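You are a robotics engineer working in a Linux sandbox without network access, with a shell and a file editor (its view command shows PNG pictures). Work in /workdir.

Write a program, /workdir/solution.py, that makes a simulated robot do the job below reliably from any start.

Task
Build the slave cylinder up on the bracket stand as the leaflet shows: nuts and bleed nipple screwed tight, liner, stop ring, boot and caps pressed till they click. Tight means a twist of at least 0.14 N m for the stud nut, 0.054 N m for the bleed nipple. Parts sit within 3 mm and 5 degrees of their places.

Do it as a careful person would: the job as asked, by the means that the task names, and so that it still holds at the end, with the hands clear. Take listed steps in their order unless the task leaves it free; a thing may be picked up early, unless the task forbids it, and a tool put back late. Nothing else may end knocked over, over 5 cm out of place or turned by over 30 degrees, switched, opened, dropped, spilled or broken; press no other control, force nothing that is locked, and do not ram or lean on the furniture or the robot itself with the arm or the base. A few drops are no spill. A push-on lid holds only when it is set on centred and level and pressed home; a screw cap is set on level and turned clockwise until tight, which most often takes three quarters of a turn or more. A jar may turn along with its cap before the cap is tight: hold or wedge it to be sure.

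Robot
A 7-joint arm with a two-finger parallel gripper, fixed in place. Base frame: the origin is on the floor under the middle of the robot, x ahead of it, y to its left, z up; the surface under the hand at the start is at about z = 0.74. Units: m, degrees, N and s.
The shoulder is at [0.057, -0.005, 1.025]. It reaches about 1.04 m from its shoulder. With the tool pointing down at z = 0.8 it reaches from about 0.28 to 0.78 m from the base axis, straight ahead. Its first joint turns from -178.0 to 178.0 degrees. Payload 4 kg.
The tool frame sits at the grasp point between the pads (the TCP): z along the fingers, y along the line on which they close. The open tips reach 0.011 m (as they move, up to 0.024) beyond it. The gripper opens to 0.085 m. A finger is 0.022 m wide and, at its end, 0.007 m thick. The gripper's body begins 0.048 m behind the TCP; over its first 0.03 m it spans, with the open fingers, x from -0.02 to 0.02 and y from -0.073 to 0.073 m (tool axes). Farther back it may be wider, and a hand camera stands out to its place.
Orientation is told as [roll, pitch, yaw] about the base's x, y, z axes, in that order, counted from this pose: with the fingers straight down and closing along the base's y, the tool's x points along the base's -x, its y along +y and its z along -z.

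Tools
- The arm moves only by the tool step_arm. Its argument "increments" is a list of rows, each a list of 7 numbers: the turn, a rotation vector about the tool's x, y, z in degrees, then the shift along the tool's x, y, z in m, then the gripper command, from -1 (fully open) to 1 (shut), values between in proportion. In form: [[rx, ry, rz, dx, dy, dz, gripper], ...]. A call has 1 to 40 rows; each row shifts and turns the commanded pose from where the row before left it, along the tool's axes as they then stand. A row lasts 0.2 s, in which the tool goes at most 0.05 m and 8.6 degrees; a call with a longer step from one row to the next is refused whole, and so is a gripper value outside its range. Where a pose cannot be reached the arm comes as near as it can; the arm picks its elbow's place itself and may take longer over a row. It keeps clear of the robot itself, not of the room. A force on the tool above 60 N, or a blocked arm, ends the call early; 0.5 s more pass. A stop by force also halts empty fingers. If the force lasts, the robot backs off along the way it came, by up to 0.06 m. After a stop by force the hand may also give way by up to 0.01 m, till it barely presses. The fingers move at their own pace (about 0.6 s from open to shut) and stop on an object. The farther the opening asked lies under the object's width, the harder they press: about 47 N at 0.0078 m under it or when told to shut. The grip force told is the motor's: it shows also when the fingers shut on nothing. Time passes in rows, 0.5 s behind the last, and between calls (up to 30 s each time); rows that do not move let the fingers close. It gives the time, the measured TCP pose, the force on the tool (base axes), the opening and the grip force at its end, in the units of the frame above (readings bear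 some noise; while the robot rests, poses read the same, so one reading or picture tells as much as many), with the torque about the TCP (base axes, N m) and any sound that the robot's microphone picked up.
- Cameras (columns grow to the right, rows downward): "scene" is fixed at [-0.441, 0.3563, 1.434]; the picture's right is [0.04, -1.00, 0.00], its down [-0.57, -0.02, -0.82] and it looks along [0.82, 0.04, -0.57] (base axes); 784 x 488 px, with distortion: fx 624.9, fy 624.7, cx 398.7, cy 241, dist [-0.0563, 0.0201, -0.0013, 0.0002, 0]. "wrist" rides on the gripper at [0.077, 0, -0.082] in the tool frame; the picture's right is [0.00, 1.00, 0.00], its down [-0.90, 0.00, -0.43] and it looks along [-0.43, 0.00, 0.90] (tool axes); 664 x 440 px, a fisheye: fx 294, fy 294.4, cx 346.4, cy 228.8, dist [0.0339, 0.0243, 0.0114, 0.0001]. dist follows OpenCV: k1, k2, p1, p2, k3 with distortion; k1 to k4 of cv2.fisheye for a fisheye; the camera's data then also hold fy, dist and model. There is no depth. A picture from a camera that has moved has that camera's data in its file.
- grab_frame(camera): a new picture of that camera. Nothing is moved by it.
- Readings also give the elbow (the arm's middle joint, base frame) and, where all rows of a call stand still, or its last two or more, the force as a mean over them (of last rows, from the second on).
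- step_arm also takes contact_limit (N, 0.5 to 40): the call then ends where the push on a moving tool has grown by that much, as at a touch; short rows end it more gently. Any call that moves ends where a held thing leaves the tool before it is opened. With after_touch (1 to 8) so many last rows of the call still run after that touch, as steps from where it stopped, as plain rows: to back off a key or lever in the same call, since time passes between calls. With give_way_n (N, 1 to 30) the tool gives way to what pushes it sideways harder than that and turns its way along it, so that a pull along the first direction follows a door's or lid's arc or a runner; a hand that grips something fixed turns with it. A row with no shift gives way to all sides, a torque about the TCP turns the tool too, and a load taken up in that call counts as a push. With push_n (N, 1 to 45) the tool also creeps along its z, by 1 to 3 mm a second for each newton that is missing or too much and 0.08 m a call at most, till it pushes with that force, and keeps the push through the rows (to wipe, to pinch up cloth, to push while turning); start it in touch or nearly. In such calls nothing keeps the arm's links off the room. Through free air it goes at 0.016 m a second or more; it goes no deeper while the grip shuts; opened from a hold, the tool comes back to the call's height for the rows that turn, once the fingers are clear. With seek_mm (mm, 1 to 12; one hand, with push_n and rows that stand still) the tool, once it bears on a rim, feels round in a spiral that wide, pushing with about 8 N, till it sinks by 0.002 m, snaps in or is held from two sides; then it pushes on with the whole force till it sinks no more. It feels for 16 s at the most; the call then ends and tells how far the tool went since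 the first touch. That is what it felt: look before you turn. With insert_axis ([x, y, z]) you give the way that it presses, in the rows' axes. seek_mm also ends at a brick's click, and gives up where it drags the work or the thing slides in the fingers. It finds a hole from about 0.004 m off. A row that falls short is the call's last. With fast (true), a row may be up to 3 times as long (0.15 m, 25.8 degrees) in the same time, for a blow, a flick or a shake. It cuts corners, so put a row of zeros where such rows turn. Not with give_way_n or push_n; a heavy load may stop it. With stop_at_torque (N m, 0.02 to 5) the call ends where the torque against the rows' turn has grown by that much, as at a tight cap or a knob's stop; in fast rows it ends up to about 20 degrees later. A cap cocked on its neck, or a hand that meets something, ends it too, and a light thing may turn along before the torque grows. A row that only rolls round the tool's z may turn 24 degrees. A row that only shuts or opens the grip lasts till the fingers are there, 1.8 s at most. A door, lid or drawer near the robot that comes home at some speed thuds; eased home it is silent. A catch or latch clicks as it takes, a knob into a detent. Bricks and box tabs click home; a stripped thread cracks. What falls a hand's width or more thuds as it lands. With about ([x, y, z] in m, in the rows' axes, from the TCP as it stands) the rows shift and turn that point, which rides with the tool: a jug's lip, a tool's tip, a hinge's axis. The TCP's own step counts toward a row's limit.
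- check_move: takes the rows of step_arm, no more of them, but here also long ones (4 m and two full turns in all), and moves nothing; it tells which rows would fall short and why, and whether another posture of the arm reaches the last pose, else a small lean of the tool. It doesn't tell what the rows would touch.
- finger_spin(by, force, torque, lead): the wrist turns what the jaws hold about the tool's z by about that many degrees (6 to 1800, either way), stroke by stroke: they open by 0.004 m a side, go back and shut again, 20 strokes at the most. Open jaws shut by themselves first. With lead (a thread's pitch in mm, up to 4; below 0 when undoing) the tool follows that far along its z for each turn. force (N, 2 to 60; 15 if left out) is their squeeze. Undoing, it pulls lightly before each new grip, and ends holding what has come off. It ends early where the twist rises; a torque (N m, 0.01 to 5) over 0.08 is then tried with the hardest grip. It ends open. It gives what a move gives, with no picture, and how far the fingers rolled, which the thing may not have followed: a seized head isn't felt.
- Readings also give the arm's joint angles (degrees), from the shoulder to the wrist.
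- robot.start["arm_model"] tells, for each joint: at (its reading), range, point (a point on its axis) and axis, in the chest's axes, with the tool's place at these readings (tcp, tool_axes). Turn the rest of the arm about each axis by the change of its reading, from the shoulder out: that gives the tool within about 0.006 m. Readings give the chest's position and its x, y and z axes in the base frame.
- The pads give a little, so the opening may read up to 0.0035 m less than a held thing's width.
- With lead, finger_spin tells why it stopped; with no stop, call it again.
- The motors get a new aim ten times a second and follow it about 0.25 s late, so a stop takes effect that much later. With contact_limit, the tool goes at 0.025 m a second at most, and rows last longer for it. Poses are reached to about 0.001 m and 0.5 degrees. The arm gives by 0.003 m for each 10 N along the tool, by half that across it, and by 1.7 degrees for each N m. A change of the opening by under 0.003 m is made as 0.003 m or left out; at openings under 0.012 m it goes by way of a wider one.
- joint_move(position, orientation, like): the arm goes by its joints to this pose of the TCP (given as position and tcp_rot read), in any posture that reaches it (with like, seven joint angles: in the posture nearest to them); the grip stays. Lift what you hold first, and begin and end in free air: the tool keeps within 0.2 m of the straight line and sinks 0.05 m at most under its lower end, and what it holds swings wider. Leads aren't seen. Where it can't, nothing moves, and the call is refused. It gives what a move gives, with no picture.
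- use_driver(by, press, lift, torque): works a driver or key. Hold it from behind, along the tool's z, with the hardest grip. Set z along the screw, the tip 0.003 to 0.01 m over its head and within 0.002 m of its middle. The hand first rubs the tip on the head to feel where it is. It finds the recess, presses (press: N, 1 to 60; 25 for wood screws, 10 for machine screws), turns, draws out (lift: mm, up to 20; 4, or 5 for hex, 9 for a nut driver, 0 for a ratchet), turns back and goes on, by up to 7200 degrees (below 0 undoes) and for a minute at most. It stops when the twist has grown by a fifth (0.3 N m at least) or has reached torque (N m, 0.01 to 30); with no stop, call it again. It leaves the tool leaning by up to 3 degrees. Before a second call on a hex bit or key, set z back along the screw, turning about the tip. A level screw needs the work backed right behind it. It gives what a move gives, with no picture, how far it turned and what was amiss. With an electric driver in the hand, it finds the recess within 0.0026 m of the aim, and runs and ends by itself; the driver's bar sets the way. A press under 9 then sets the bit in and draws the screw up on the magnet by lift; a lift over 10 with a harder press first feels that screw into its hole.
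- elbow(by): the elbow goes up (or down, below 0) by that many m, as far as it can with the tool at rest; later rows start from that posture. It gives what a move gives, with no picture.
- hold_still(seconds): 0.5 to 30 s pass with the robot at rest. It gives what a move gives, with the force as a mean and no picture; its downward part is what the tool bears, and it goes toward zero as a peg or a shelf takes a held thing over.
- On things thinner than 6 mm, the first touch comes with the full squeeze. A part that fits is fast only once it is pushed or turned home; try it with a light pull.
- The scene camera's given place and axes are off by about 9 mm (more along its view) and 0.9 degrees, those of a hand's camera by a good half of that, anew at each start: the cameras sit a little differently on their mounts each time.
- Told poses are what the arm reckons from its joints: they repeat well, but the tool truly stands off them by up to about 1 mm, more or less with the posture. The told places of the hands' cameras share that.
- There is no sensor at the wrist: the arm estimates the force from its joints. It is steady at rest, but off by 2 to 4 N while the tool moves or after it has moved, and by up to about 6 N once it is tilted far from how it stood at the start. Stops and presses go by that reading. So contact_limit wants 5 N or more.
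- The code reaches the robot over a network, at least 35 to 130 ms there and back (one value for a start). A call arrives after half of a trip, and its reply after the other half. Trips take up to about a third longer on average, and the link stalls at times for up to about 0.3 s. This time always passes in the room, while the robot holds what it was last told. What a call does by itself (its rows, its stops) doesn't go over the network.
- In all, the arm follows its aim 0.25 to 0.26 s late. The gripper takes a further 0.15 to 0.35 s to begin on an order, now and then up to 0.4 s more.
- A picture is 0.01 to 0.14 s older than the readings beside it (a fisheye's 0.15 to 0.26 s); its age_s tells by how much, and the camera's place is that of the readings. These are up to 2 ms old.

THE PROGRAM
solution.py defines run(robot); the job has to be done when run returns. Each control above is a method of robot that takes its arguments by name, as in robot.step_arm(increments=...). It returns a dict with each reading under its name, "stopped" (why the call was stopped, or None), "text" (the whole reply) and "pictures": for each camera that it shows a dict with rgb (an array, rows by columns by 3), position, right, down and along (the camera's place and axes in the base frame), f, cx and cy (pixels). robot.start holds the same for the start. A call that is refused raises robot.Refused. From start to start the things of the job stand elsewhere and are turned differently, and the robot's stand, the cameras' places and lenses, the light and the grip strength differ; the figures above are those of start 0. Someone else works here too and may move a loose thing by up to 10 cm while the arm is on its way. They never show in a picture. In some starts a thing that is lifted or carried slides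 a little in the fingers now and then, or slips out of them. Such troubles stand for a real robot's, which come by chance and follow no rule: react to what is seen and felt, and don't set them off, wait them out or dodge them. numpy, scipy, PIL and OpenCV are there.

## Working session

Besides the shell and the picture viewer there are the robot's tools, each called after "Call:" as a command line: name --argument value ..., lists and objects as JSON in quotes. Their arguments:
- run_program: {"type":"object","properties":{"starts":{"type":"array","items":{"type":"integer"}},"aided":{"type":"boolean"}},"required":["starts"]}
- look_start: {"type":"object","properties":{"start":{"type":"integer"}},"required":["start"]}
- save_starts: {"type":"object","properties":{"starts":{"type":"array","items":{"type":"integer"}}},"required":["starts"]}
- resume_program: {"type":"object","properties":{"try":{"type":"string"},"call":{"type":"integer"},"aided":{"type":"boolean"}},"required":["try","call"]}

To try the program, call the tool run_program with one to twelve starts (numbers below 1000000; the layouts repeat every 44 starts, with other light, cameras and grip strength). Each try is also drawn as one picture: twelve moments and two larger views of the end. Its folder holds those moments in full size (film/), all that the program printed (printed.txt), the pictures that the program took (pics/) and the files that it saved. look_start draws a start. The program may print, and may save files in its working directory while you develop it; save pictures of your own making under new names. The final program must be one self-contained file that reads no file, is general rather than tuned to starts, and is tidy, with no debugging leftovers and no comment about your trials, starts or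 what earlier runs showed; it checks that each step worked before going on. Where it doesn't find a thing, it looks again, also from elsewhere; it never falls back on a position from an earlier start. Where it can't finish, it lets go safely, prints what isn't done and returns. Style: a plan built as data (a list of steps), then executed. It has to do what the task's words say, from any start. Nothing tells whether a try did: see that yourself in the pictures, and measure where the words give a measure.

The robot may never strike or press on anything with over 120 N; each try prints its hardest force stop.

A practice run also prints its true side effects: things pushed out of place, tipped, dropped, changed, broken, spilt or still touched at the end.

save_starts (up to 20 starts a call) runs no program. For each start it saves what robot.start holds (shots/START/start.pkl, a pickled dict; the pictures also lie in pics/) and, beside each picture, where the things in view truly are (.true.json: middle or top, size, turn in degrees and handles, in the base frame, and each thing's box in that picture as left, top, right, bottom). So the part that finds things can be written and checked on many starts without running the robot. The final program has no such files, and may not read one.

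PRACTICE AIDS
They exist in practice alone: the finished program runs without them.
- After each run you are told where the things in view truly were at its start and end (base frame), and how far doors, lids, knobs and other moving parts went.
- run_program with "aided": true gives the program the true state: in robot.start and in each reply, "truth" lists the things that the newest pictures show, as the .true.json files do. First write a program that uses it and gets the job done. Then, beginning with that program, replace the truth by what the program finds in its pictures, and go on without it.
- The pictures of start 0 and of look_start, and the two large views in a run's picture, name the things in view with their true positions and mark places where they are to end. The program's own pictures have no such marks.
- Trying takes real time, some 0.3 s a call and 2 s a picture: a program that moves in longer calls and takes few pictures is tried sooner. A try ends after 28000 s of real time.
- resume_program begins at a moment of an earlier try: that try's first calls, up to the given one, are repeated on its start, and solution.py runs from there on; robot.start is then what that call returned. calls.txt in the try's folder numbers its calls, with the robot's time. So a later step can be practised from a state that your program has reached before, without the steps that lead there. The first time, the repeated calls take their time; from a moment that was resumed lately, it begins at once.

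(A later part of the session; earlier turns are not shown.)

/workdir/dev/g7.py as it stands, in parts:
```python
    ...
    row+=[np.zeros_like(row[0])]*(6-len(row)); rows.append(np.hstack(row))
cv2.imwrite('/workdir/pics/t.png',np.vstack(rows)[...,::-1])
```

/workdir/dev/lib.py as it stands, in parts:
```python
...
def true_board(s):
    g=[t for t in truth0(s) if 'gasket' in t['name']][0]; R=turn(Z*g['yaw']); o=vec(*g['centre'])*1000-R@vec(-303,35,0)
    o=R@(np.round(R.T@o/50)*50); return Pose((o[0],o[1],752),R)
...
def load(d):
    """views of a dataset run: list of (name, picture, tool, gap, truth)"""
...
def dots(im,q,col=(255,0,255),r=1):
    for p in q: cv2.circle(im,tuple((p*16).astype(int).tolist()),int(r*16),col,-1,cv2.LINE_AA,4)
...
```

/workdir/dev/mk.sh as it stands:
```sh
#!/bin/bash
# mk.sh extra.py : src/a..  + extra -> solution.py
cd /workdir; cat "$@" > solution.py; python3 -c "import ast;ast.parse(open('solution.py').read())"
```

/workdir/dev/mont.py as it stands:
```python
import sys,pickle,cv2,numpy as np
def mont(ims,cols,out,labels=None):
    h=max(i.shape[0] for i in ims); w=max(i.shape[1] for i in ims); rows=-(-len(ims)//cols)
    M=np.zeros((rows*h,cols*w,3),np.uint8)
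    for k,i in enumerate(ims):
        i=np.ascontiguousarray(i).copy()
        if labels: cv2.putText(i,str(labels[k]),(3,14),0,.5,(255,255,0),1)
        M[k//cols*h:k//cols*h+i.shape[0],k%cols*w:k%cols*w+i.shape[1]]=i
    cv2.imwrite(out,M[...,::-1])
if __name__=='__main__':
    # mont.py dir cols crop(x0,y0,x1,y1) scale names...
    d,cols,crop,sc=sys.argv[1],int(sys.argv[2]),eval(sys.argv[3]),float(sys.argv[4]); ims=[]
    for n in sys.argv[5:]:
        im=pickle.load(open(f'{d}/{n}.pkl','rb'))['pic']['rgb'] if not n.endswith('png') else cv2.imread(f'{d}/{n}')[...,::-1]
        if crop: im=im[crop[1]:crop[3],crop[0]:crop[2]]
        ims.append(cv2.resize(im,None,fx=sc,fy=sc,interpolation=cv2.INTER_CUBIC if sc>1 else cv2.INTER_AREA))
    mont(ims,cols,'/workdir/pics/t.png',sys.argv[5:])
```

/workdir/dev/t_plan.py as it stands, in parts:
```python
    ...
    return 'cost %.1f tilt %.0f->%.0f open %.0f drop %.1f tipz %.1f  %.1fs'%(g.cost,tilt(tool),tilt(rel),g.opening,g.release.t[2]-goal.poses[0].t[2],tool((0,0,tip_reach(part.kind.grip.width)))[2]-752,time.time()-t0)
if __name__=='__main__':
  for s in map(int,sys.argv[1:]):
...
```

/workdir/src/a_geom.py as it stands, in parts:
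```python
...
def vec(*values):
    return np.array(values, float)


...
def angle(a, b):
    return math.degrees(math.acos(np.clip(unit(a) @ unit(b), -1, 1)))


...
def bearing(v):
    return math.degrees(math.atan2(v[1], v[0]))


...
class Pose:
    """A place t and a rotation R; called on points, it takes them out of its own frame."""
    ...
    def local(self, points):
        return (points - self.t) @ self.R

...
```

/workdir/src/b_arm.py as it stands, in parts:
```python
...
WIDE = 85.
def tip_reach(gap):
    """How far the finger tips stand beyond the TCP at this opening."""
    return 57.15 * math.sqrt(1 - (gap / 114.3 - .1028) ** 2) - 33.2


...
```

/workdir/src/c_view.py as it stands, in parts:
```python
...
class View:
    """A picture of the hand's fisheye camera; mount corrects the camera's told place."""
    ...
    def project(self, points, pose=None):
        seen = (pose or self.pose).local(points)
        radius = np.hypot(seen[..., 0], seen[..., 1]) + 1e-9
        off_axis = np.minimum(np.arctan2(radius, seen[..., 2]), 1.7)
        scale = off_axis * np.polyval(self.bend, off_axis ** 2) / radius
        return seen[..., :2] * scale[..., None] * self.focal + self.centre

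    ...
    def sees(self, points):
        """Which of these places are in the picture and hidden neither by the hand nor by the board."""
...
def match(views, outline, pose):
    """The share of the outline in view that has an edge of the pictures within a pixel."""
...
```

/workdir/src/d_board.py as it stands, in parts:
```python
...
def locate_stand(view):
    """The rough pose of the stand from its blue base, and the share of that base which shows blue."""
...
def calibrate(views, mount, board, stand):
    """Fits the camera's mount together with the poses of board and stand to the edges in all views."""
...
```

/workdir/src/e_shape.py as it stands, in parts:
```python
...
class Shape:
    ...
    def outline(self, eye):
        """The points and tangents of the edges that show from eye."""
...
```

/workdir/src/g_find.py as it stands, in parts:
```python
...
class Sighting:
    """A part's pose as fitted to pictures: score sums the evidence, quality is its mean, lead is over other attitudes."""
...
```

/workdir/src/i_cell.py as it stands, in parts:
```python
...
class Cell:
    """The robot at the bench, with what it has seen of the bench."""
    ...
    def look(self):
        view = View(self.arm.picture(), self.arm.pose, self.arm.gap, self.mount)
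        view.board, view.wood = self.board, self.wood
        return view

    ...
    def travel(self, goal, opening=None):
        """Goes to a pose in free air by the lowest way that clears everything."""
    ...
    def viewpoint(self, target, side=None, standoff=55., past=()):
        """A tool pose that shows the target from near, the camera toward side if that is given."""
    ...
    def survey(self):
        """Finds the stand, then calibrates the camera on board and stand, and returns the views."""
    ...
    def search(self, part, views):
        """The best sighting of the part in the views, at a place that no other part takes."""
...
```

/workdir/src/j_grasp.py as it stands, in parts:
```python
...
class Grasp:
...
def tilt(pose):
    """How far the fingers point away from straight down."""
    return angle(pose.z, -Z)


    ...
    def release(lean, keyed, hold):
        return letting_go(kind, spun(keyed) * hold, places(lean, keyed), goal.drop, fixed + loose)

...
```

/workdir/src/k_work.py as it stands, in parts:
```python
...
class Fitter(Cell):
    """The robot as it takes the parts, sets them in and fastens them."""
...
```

```bash
cd /workdir; cat > dev/hook.py <<'E'

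# ---- dev hook: records pictures and a log
import pickle as _pk, time as _tm, traceback as _tb, copy as _cp
np.set_printoptions(suppress=True,linewidth=200,precision=1)
_TAG=['']; _C=[None]; _N=[0]; _PIC=[0]
_TRUE={'gasket':'flange gasket','liner':'steel liner','barrel':'cylinder barrel','washer':'thick washer','nut':'stud nut','spring':'return spring','cup seal':'cup seal','piston':'cylinder piston','stop ring':'brass stop ring','bleed nipple':'bleed nipple','red cap':'red dust cap','rod':'clutch rod','boot':'rubber boot','blue tip':'blue rod tip'}
def _log(*a):
    with open('log.txt','a') as f: print('%4d %6.0f'%(_N[0],_C[0].arm.reply['t'] if _C[0] else 0),*a,file=f)
def _tip(c):
    a=c.arm; return 'tip %s tilt %.0f gap %.1f sq %.0f F %s %s %s'%(c.stand.local(a.pose((0,0,tip_reach(a.gap)))) if c.stand else '',tilt(a.pose),a.gap,a.squeeze,a.force,(a.stopped or '')[:70],a.heard)
def _truth(c,kind):
    return [(c.stand.local(vec(*t['centre'])*1000),t['tilt'],t['yaw']) for t in (getattr(c,'truth',None) or []) if t['name']==_TRUE[kind.name]]
_init=Cell.__init__
def _init2(self,robot):
    class P:
        Refused=robot.Refused; start=robot.start
        def __getattr__(s,n):
            f=getattr(robot,n)
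            def g(**k):
                _N[0]+=1; r=f(**k)
                if n!='grab_frame' and (r.get('heard') or (r.get('stopped') and 'changed by as much' not in r['stopped'])): _log('   !',n,r.get('stopped'),r.get('heard'))
                return r
            return g
    _init(self,P()); _C[0]=self
Cell.__init__=_init2
_look=Cell.look
def _look2(self):
    r=self.arm.robot.grab_frame(camera='wrist'); p=dict(r['pictures']['wrist'])
    self.arm.picture=lambda: r['pictures']['wrist']
    v=_look(self); p['rgb']=cv2.imencode('.png',p['rgb'])[1]
    st=dict(mount=(self.mount.t,self.mount.R),wood=self.wood,board=self.board and (self.board.t,self.board.R),stand=self.stand and (self.stand.t,self.stand.R),parts=[(q.kind.name,q.seen and (q.seen.pose.t,q.seen.pose.R,q.seen.attitude),q.seat and q.seat.t) for q in self.parts],hold=getattr(self,'hold',None) and (self.hold.t,self.hold.R))
    with open('data.pkl','ab') as f: _pk.dump(dict(name=_TAG[0],pic=p,t=self.arm.pose.t,R=self.arm.pose.R,gap=self.arm.gap,truth=r.get('truth'),q=self.arm.joints,time=self.arm.reply['t'],state=st,call=_N[0]),f)
    self.truth=r.get('truth'); _PIC[0]+=1
    return v
Cell.look=_look2
def _save(c):
    pp=lambda p:p and (p.t,p.R)
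    _pk.dump(dict(mount=pp(c.mount),board=pp(c.board),stand=pp(c.stand),leaflet=c.leaflet,wood=c.wood,aim=pp(c.arm.aim),opening=c.arm.opening,parts=[(q.seen and (pp(q.seen.pose),q.seen.attitude),pp(q.seat)) for q in c.parts]),open('state%04d.pkl'%_N[0],'wb'))
def _restore(robot,path):
    d=_pk.load(open(path,'rb')); P=lambda p:p and Pose(*p); c=Fitter(robot); _N[0]=int(path[-8:-4])
    c.mount,c.board,c.stand,c.leaflet,c.wood,c.arm.aim,c.arm.opening=P(d['mount']),P(d['board']),P(d['stand']),d['leaflet'],d['wood'],P(d['aim']),d['opening']
    for q,(s,seat) in zip(c.parts,d['parts']): q.seen,q.seat=s and Sighting(P(s[0]),s[1]),P(seat)
    return c
def _wrap(name,info=None):
    f=getattr(Fitter,name)
    def g(self,*a,**k):
        part=a[0] if a and hasattr(a[0],'kind') else None; old=_TAG[0]
        if part: _TAG[0]=f'{name} {part.kind.name}'
        t0=_tm.process_time()
        try: r=f(self,*a,**k)
        except Trouble as e:
            if not getattr(e,'told',0): _log('TROUBLE',_TAG[0],e,'|',_tip(self),'pic',_PIC[0]-1,_truth(self,part.kind) if part else ''); e.told=1
            raise
        finally: _TAG[0]=old
        _log(name,part.kind.name if part else '',info(self,r,*a) if info else _tip(self),'cpu %.0f'%(_tm.process_time()-t0),'pic',_PIC[0]-1)
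        if name in('fit','survey'): _save(self)
        return r
    setattr(Fitter,name,g)
def _seen(c,r,part,*a):
    s=part.seen
    return '%s %s %s tilt %.0f q %.2f lead %.0f true %s'%(r,s.attitude,c.stand.local(s.pose.t),angle(s.pose.z,Z),s.quality,s.lead,_truth(c,part.kind)) if s else 'none'
def _gr(c,g,part,goal):
    return 'cost %.1f tilt %.0f->%.0f open %.0f drop %.1f'%(g.cost,tilt(part.seen.pose*g.hold),tilt(g.release*g.hold),g.opening,g.release.t[2]-goal.poses[0].t[2]) if g else None
for _n,_i in dict(survey=lambda *a:'',find=_seen,inspect=_seen,grasp_for=_gr,take=None,set_down=None,press=None,screw=None,fit=lambda *a:'',check=_seen,sits=_seen,regauge=None,in_hand=None,
    lower=lambda c,r,*a:'short %.1f '%r+_tip(c),gauge=lambda c,r,v,g:'stand %s match %.2f guide %s'%(c.board.local(c.stand.t),match([v],stand_edges,c.stand),g and c.stand.local(g.seen.pose.t)-g.seat.t)).items():
    if hasattr(Fitter,_n): _wrap(_n,_i)
E
cat > dev/r1.py <<'E'
def run(robot):
    f=Fitter(robot); views=f.survey()
    for part in f.parts: part.seen=f.search(part,views)
    _save(f)
    try:
        for step in PLAN[:12]:
            f.fit(step)
            part=[p for p in f.parts if p.kind is step.kind and p.seat][-1]
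            _TAG[0]='after '+part.kind.name
            f.travel(f.viewpoint(vec(*part.seen.pose.t[:2],max(part.seen.pose.t[2],852 if step.guide else 0)),Z+.01*f.arm.aim.x if step.guide else None,45,past=[p for p in f.parts if p.seat]),WIDE); f.look()
            _log('AFTER',part.kind.name,_truth(f,part.kind)); _save(f)
    except Trouble as e: print('gave up',e)
E
dev/mk.sh src/*.py dev/hook.py dev/r1.py
```

```text
(no output)
```

Call:
run_program --starts '[3,4,6,8]' --aided true

```text
start 3: the program ran to its end; ended at 81 s after 38 calls; force stops 0; side effects: slave gasket is still touched; picture: runs/021_start3/film.png
truly, at the start (base frame, m): flange gasket middle [0.199, 0.628, 0.761], turned -45.0 degrees; cylinder barrel middle [0.205, 0.464, 0.793], turned -45.0 degrees; thick washer middle [0.12, 0.566, 0.761], turned -45.0 degrees; thick washer middle [0.156, 0.53, 0.761], turned -45.0 degrees; return spring middle [0.709, 0.184, 0.769], turned 13.0 degrees; cup seal middle [0.517, 0.025, 0.757], turned -139.0 degrees; cylinder piston middle [0.522, 0.189, 0.765], turned -55.0 degrees; clutch rod middle [0.672, 0.17, 0.789], turned -45.0 degrees; steel liner middle [0.279, 0.541, 0.76], turned -45.0 degrees; stud nut middle [0.081, 0.527, 0.763], turned -45.0 degrees; stud nut middle [0.117, 0.491, 0.763], turned -45.0 degrees; brass stop ring middle [0.556, 0.282, 0.756], turned 135.0 degrees; bleed nipple middle [0.601, 0.265, 0.758], turned -110.0 degrees; red dust cap middle [0.546, -0.073, 0.746], turned -91.0 degrees; rubber boot middle [0.668, 0.072, 0.77], turned -166.0 degrees; blue rod tip middle [0.636, 0.154, 0.76], turned -76.0 degrees
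truly, at the end (base frame, m): flange gasket middle [0.448, 0.327, 0.843], turned 138.0 degrees; cylinder barrel middle [0.205, 0.464, 0.793], turned -45.0 degrees; thick washer middle [0.12, 0.566, 0.761], turned -45.0 degrees; thick washer middle [0.156, 0.53, 0.761], turned -45.0 degrees; return spring middle [0.709, 0.184, 0.769], turned 13.0 degrees; cup seal middle [0.517, 0.025, 0.757], turned -139.0 degrees; cylinder piston middle [0.522, 0.19, 0.765], turned -55.0 degrees; clutch rod middle [0.672, 0.17, 0.789], turned -45.0 degrees; steel liner middle [0.279, 0.541, 0.76], turned -45.0 degrees; stud nut middle [0.081, 0.527, 0.763], turned -45.0 degrees; stud nut middle [0.117, 0.491, 0.763], turned -45.0 degrees; brass stop ring middle [0.556, 0.282, 0.756], turned 135.0 degrees; bleed nipple middle [0.601, 0.265, 0.758], turned -110.0 degrees; red dust cap middle [0.546, -0.073, 0.746], turned -91.0 degrees; rubber boot middle [0.668, 0.072, 0.77], turned -166.0 degrees; blue rod tip middle [0.636, 0.154, 0.76], turned -76.0 degrees
gave up the gasket does not go in

start 4: the program crashed; ended at 33 s after 21 calls; force stops 0; side effects: none; picture: runs/021_start4/film.png
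truly, at the start (base frame, m): flange gasket middle [0.235, 0.663, 0.761], turned -45.0 degrees; cylinder barrel middle [0.241, 0.5, 0.793], turned -45.0 degrees; thick washer middle [0.156, 0.601, 0.761], turned -45.0 degrees; thick washer middle [0.191, 0.566, 0.761], turned -45.0 degrees; return spring middle [0.576, 0.177, 0.769], turned 24.0 degrees; cup seal middle [0.564, 0.071, 0.757], turned -27.0 degrees; cylinder piston middle [0.624, 0.262, 0.765], turned -148.0 degrees; clutch rod middle [0.707, 0.205, 0.789], turned -45.0 degrees; steel liner middle [0.315, 0.576, 0.76], turned -45.0 degrees; stud nut middle [0.117, 0.562, 0.763], turned -45.0 degrees; stud nut middle [0.152, 0.527, 0.763], turned -45.0 degrees; brass stop ring middle [0.572, 0.295, 0.756], turned 112.0 degrees; bleed nipple middle [0.538, 0.044, 0.758], turned -169.0 degrees; red dust cap middle [0.605, 0.37, 0.758], turned 133.0 degrees; rubber boot middle [0.691, 0.1, 0.77], turned 149.0 degrees; blue rod tip middle [0.764, 0.21, 0.76], turned -11.0 degrees
truly, at the end (base frame, m): flange gasket middle [0.235, 0.663, 0.761], turned -45.0 degrees; cylinder barrel middle [0.241, 0.5, 0.793], turned -45.0 degrees; thick washer middle [0.156, 0.601, 0.761], turned -45.0 degrees; thick washer middle [0.191, 0.566, 0.761], turned -45.0 degrees; return spring middle [0.576, 0.177, 0.769], turned 24.0 degrees; cup seal middle [0.564, 0.071, 0.757], turned -27.0 degrees; cylinder piston middle [0.624, 0.262, 0.765], turned -148.0 degrees; clutch rod middle [0.707, 0.205, 0.789], turned -45.0 degrees; steel liner middle [0.315, 0.576, 0.76], turned -45.0 degrees; stud nut middle [0.117, 0.562, 0.763], turned -45.0 degrees; stud nut middle [0.152, 0.527, 0.763], turned -45.0 degrees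; brass stop ring middle [0.572, 0.295, 0.756], turned 112.0 degrees; bleed nipple middle [0.538, 0.044, 0.758], turned -169.0 degrees; red dust cap middle [0.605, 0.37, 0.758], turned 133.0 degrees; rubber boot middle [0.691, 0.1, 0.77], turned 149.0 degrees; blue rod tip middle [0.764, 0.21, 0.76], turned -11.0 degrees
Traceback (most recent call last):
  File "solution.py", line 1535, in run
    f=Fitter(robot); views=f.survey()
                           ~~~~~~~~^^
  File "solution.py", line 1517, in g
    try: r=f(self,*a,**k)
           ~^^^^^^^^^^^^^
  File "solution.py", line 1044, in survey
    raise Trouble('board and stand do not fit their outlines')
<run_path>.Trouble: board and stand do not fit their outlines

start 6: the program crashed; ended at 33 s after 21 calls; force stops 0; side effects: none; picture: runs/021_start6/film.png
truly, at the start (base frame, m): flange gasket middle [0.199, 0.628, 0.761], turned -45.0 degrees; cylinder barrel middle [0.205, 0.464, 0.793], turned -45.0 degrees; thick washer middle [0.12, 0.566, 0.761], turned -45.0 degrees; thick washer middle [0.156, 0.53, 0.761], turned -45.0 degrees; return spring middle [0.713, 0.126, 0.769], turned -163.0 degrees; cup seal middle [0.662, 0.096, 0.757], turned -129.0 degrees; cylinder piston middle [0.45, 0.093, 0.765], turned 40.0 degrees; clutch rod middle [0.672, 0.17, 0.789], turned -45.0 degrees; steel liner middle [0.298, 0.559, 0.76], turned 50.0 degrees; stud nut middle [0.081, 0.527, 0.763], turned -45.0 degrees; stud nut middle [0.117, 0.491, 0.763], turned -45.0 degrees; brass stop ring middle [0.651, 0.216, 0.756], turned -11.0 degrees; bleed nipple middle [0.56, 0.112, 0.758], turned -78.0 degrees; red dust cap middle [0.482, 0.225, 0.758], turned -55.0 degrees; rubber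 boot middle [0.598, 0.177, 0.77], turned -93.0 degrees; blue rod tip middle [0.637, 0.036, 0.76], turned -72.0 degrees
truly, at the end (base frame, m): flange gasket middle [0.199, 0.628, 0.761], turned -45.0 degrees; cylinder barrel middle [0.205, 0.464, 0.793], turned -45.0 degrees; thick washer middle [0.12, 0.566, 0.761], turned -45.0 degrees; thick washer middle [0.156, 0.53, 0.761], turned -45.0 degrees; return spring middle [0.713, 0.126, 0.769], turned -163.0 degrees; cup seal middle [0.662, 0.096, 0.757], turned -129.0 degrees; cylinder piston middle [0.45, 0.093, 0.765], turned 40.0 degrees; clutch rod middle [0.672, 0.17, 0.789], turned -45.0 degrees; steel liner middle [0.298, 0.559, 0.76], turned 50.0 degrees; stud nut middle [0.081, 0.527, 0.763], turned -45.0 degrees; stud nut middle [0.117, 0.491, 0.763], turned -45.0 degrees; brass stop ring middle [0.651, 0.216, 0.756], turned -11.0 degrees; bleed nipple middle [0.56, 0.112, 0.758], turned -78.0 degrees; red dust cap middle [0.482, 0.225, 0.758], turned -55.0 degrees; rubber boot middle [0.598, 0.177, 0.77], turned -93.0 degrees; blue rod tip middle [0.637, 0.036, 0.76], turned -72.0 degrees
Traceback (most recent call last):
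  File "solution.py", line 1535, in run
    f=Fitter(robot); views=f.survey()
                           ~~~~~~~~^^
  File "solution.py", line 1517, in g
    try: r=f(self,*a,**k)
           ~^^^^^^^^^^^^^
  File "solution.py", line 1044, in survey
    raise Trouble('board and stand do not fit their outlines')
<run_path>.Trouble: board and stand do not fit their outlines

start 8: the program ran to its end; ended at 58 s after 27 calls; force stops 0; side effects: none; picture: runs/021_start8/film.png
truly, at the start (base frame, m): flange gasket middle [0.164, 0.734, 0.761], turned -45.0 degrees; cylinder barrel middle [0.17, 0.57, 0.793], turned -45.0 degrees; thick washer middle [0.085, 0.672, 0.761], turned -45.0 degrees; thick washer middle [0.12, 0.636, 0.761], turned -45.0 degrees; return spring middle [0.55, 0.293, 0.769], turned -166.0 degrees; cup seal middle [0.641, 0.181, 0.757], turned 13.0 degrees; cylinder piston middle [0.449, 0.136, 0.765], turned -165.0 degrees; clutch rod middle [0.636, 0.276, 0.789], turned -45.0 degrees; steel liner middle [0.258, 0.639, 0.76], turned 126.0 degrees; stud nut middle [0.046, 0.633, 0.763], turned -45.0 degrees; stud nut middle [0.081, 0.598, 0.763], turned -45.0 degrees; brass stop ring middle [0.683, 0.26, 0.756], turned -44.0 degrees; bleed nipple middle [0.591, 0.112, 0.746], turned 156.0 degrees; red dust cap middle [0.553, 0.146, 0.758], turned 22.0 degrees; rubber boot middle [0.519, 0.078, 0.77], turned 159.0 degrees; blue rod tip middle [0.634, 0.333, 0.76], turned -17.0 degrees
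truly, at the end (base frame, m): flange gasket middle [0.164, 0.734, 0.761], turned -45.0 degrees; cylinder barrel middle [0.17, 0.57, 0.793], turned -45.0 degrees; thick washer middle [0.085, 0.672, 0.761], turned -45.0 degrees; thick washer middle [0.12, 0.636, 0.761], turned -45.0 degrees; return spring middle [0.55, 0.293, 0.769], turned -166.0 degrees; cup seal middle [0.641, 0.181, 0.757], turned 13.0 degrees; cylinder piston middle [0.449, 0.136, 0.765], turned -165.0 degrees; clutch rod middle [0.636, 0.276, 0.789], turned -45.0 degrees; steel liner middle [0.258, 0.639, 0.76], turned 126.0 degrees; stud nut middle [0.046, 0.633, 0.763], turned -45.0 degrees; stud nut middle [0.081, 0.598, 0.763], turned -45.0 degrees; brass stop ring middle [0.683, 0.26, 0.756], turned -44.0 degrees; bleed nipple middle [0.591, 0.112, 0.746], turned 156.0 degrees; red dust cap middle [0.553, 0.146, 0.758], turned 22.0 degrees; rubber boot middle [0.519, 0.078, 0.77], turned 159.0 degrees; blue rod tip middle [0.634, 0.333, 0.76], turned -17.0 degrees
gave up the gasket is no longer where it was
```

```bash
cd /workdir; cat runs/021_start3/log.txt runs/021_start8/log.txt | cut -c1-260; cat > dev/d3.py <<'E'
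from lib import *
KN={k.name:k for k in PLAINEST_FIRST}
PP=lambda p:p and Pose(*p[:2])
def recs(run):
    f=open(glob.glob(f'/workdir/runs/{run}*/data.pkl')[0] if not os.path.exists(f'/workdir/runs/{run}/data.pkl') else f'/workdir/runs/{run}/data.pkl','rb'); E=[]
    while f.peek(1): E.append(pickle.load(f))
    return E
def view(e,mount=None):
    p=dict(e['pic']); p['rgb']=cv2.imdecode(p['rgb'],1); s=e['state']
    v=View(p,Pose(e['t'],e['R']),e['gap'],mount or PP(s['mount'])); v.board,v.wood=PP(s['board']),s['wood']; v.truth=e['truth']; v.stand=PP(s['stand']); return v
def over(e,k=1):
    v=view(e); im=v.rgb.clip(0,255).astype(np.uint8).copy(); im=cv2.resize(im,None,fx=k,fy=k,interpolation=cv2.INTER_CUBIC); pr=lambda P:(v.project(P)+.5)*k-.5
    if v.stand:
        for o,p in ((stand_edges,v.stand),(board_edges,v.board)): dots(im,pr(p(o(p.local(v.pose.t))[0])),(0,255,0),.7)
    for n,s,seat in e['state']['parts']:
        if s: p=PP(s); P=p(KN[n].shape.outline(p.local(v.pose.t))[0]); dots(im,pr(P[v.sees(P)]),(255,0,255),.6)
    cv2.putText(im,e['name'],(5,15),0,.5,(255,255,0),1); return im
def sheet(ims,cols,path='/workdir/pics/t.png'):
    ims=ims+[ims[0]*0]*(-len(ims)%cols); cv2.imwrite(path,np.vstack([np.hstack(ims[i:i+cols]) for i in range(0,len(ims),cols)])[...,::-1])
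if __name__=='__main__':
    ims=[]
    for a in sys.argv[1:]:
        r,ks=a.split(':'); E=recs(r); ims+=[over(E[int(k)]) for k in ks.split(',')]
    sheet(ims,min(3 if len(ims)>4 else 2,len(ims)))
E
cd dev; python3 d3.py 021_start3:7,8,9 021_start8:7,8 021_start4:0
```

```text
  21     33 survey   cpu 3 pic 6
  24     45 inspect gasket True standing [-306.    36.2    6.9] tilt 0 q 0.47 lead 191 true [(array([-303.2,   35.2,    9. ]), 0, -45.0)] cpu 0 pic 7
  24     45 grasp_for gasket cost 0.6 tilt 0->0 open 62 drop 4.7 cpu 0 pic 7
  29     63 lower  short 0.0 tip [-303.5   35.6    4.5] tilt 0 gap 62.3 sq 0 F [-0.3  0.3  1.4]   cpu 0 pic 8
  31     66 take gasket tip [-303.5   35.7   24.9] tilt 0 gap 49.6 sq 19 F [0.9 0.5 0.3]   cpu 0 pic 8
  35     76 gauge  stand [1.  0.9 1.1] match 0.58 guide None cpu 0 pic 9
  38     80 lower  short 13.6 tip [85.8 -3.1 82.6] tilt 0 gap 49.6 sq 18 F [1.1 0.6 2.2] stopped in row 3: the force on the tool changed by as much as was aske  cpu 0 pic 9
  38     80 TROUBLE set_down gasket the gasket does not go in | tip [85.8 -3.1 82.6] tilt 0 gap 49.6 sq 18 F [1.1 0.6 2.2] stopped in row 3: the force on the tool changed by as much as was aske  pic 9 [(array([ 83.1,  -4. , 101.9]), 0, 138.0)]
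  21     34 survey   cpu 3 pic 6
  24     45 inspect gasket True standing [-307.2   36.3    6.9] tilt 0 q 0.75 lead 246 true [(array([-303.5,   35.6,    9.2]), 0, -45.0)] cpu 0 pic 7
  24     45 grasp_for gasket cost 2.0 tilt 10->10 open 62 drop 5.8 cpu 0 pic 7
  27     58 TROUBLE take gasket the gasket is no longer where it was | tip [-307.6   36.3   29.9] tilt 10 gap 62.3 sq 0 F [-3.   0.1  0. ]   pic 8 [(array([-303.5,   35.6,    9.2]), 0, -45.0)]
```

View /workdir/pics/t.png

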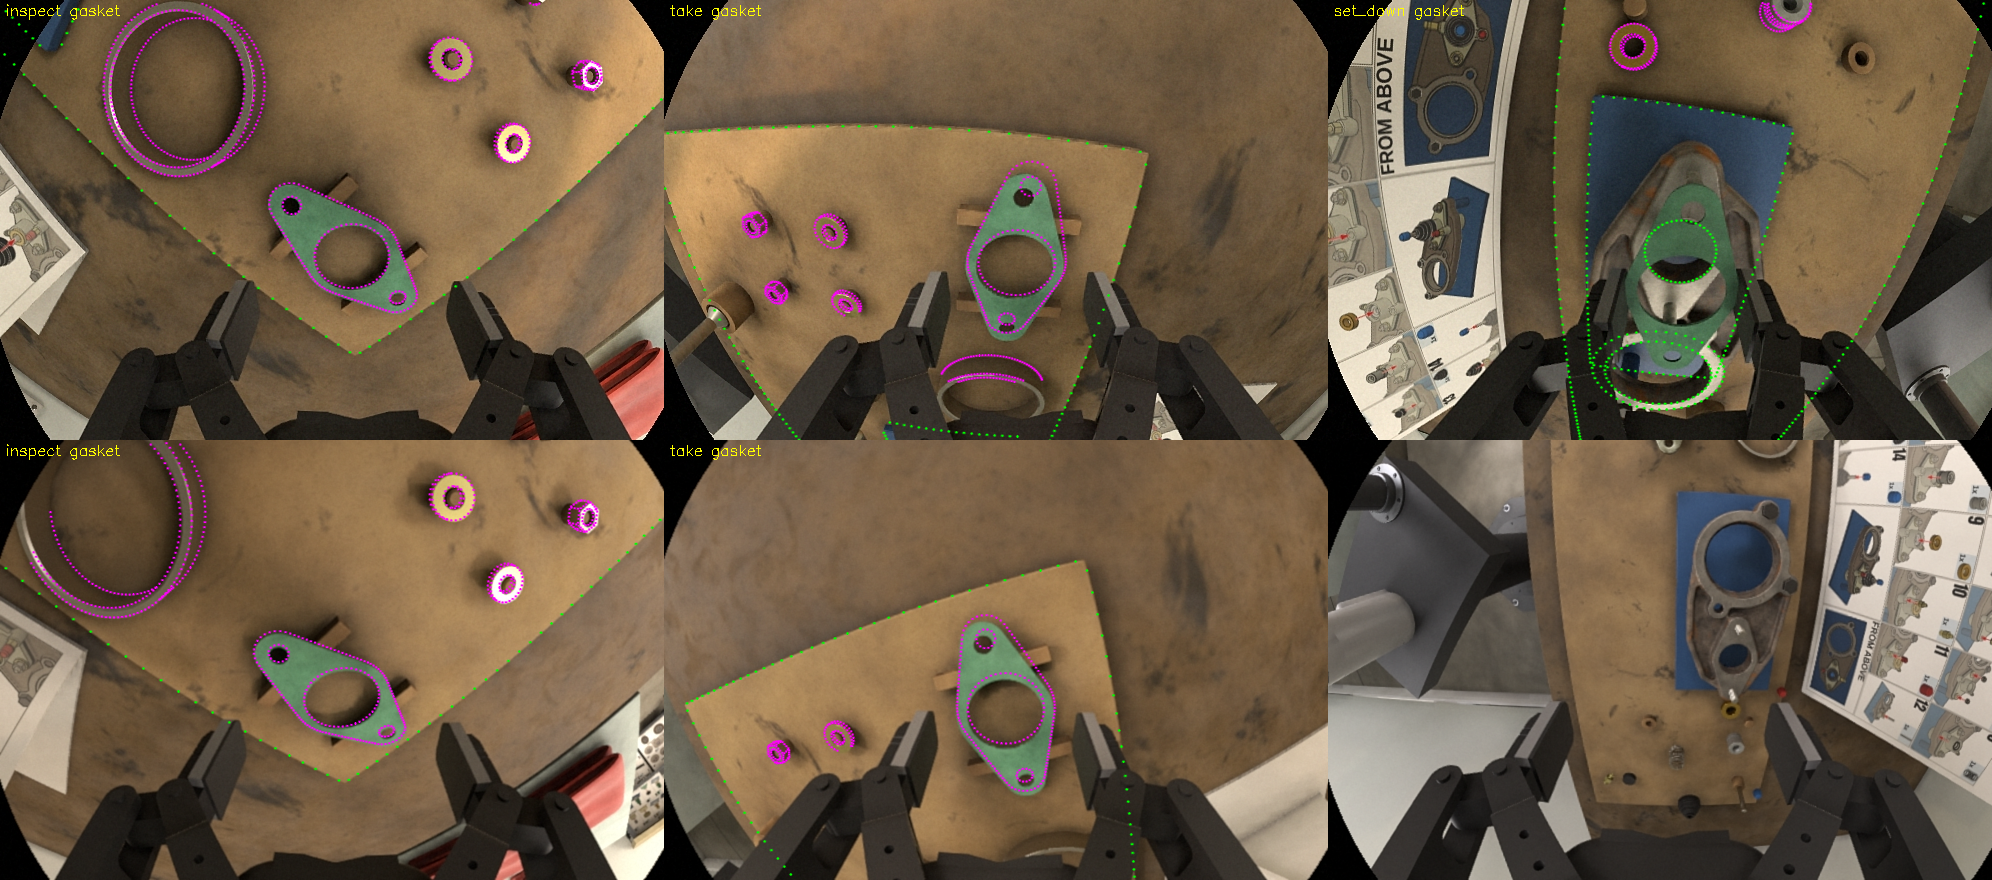

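```bash
cd /workdir/dev; cat > t_c2.py <<'E'
from d3 import *
ims=[]
for r in sys.argv[1:]:
    E=recs(r)[:7]; V=[view(e,Pose()) for e in E]; st,sh=locate_stand(V[0]); tb=true_board(int(r.split('start')[1]))
    print(r,'rough',tb.local(st.t),bearing(tb.R.T@st.x),sh)
    m,b,s=calibrate(V,Pose(),st,st); print(m.t,Rotation.from_matrix(m.R).as_rotvec(degrees=True),tb.local(b.t),tb.local(s.t),match(V,board_edges,b),match(V,stand_edges,s))
    for v in V[:3]:
        im=v.rgb.clip(0,255).astype(np.uint8).copy()
        for o,p in ((stand_edges,s),(board_edges,b)): dots(im,v.project(p(o(p.local(v.pose.t))[0])),(0,255,0),.9)
        ims.append(im)
sheet(ims,3)
E
python3 t_c2.py 021_start4 021_start6
```

```text
021_start4 rough [-19.64  -3.09   0.  ] -1.7956277467215665e-14 0.3978912
[ 4.5  -6.33  1.48] [-0.76 -0.03 -0.21] [-18.42  -6.16  -0.02] [-17.14   0.23  -0.02] 0.3629191321499014 0.22485946283572766
021_start6 rough [-4.62 -7.4   0.  ] -1.7956277467215665e-14 0.34334293
[-0.4  -4.44  9.93] [-0.17  0.67  0.1 ] [-2.8  -0.26  0.02] [-1.75 -3.14  0.02] 0.4175824175824176 0.33496332518337407
```

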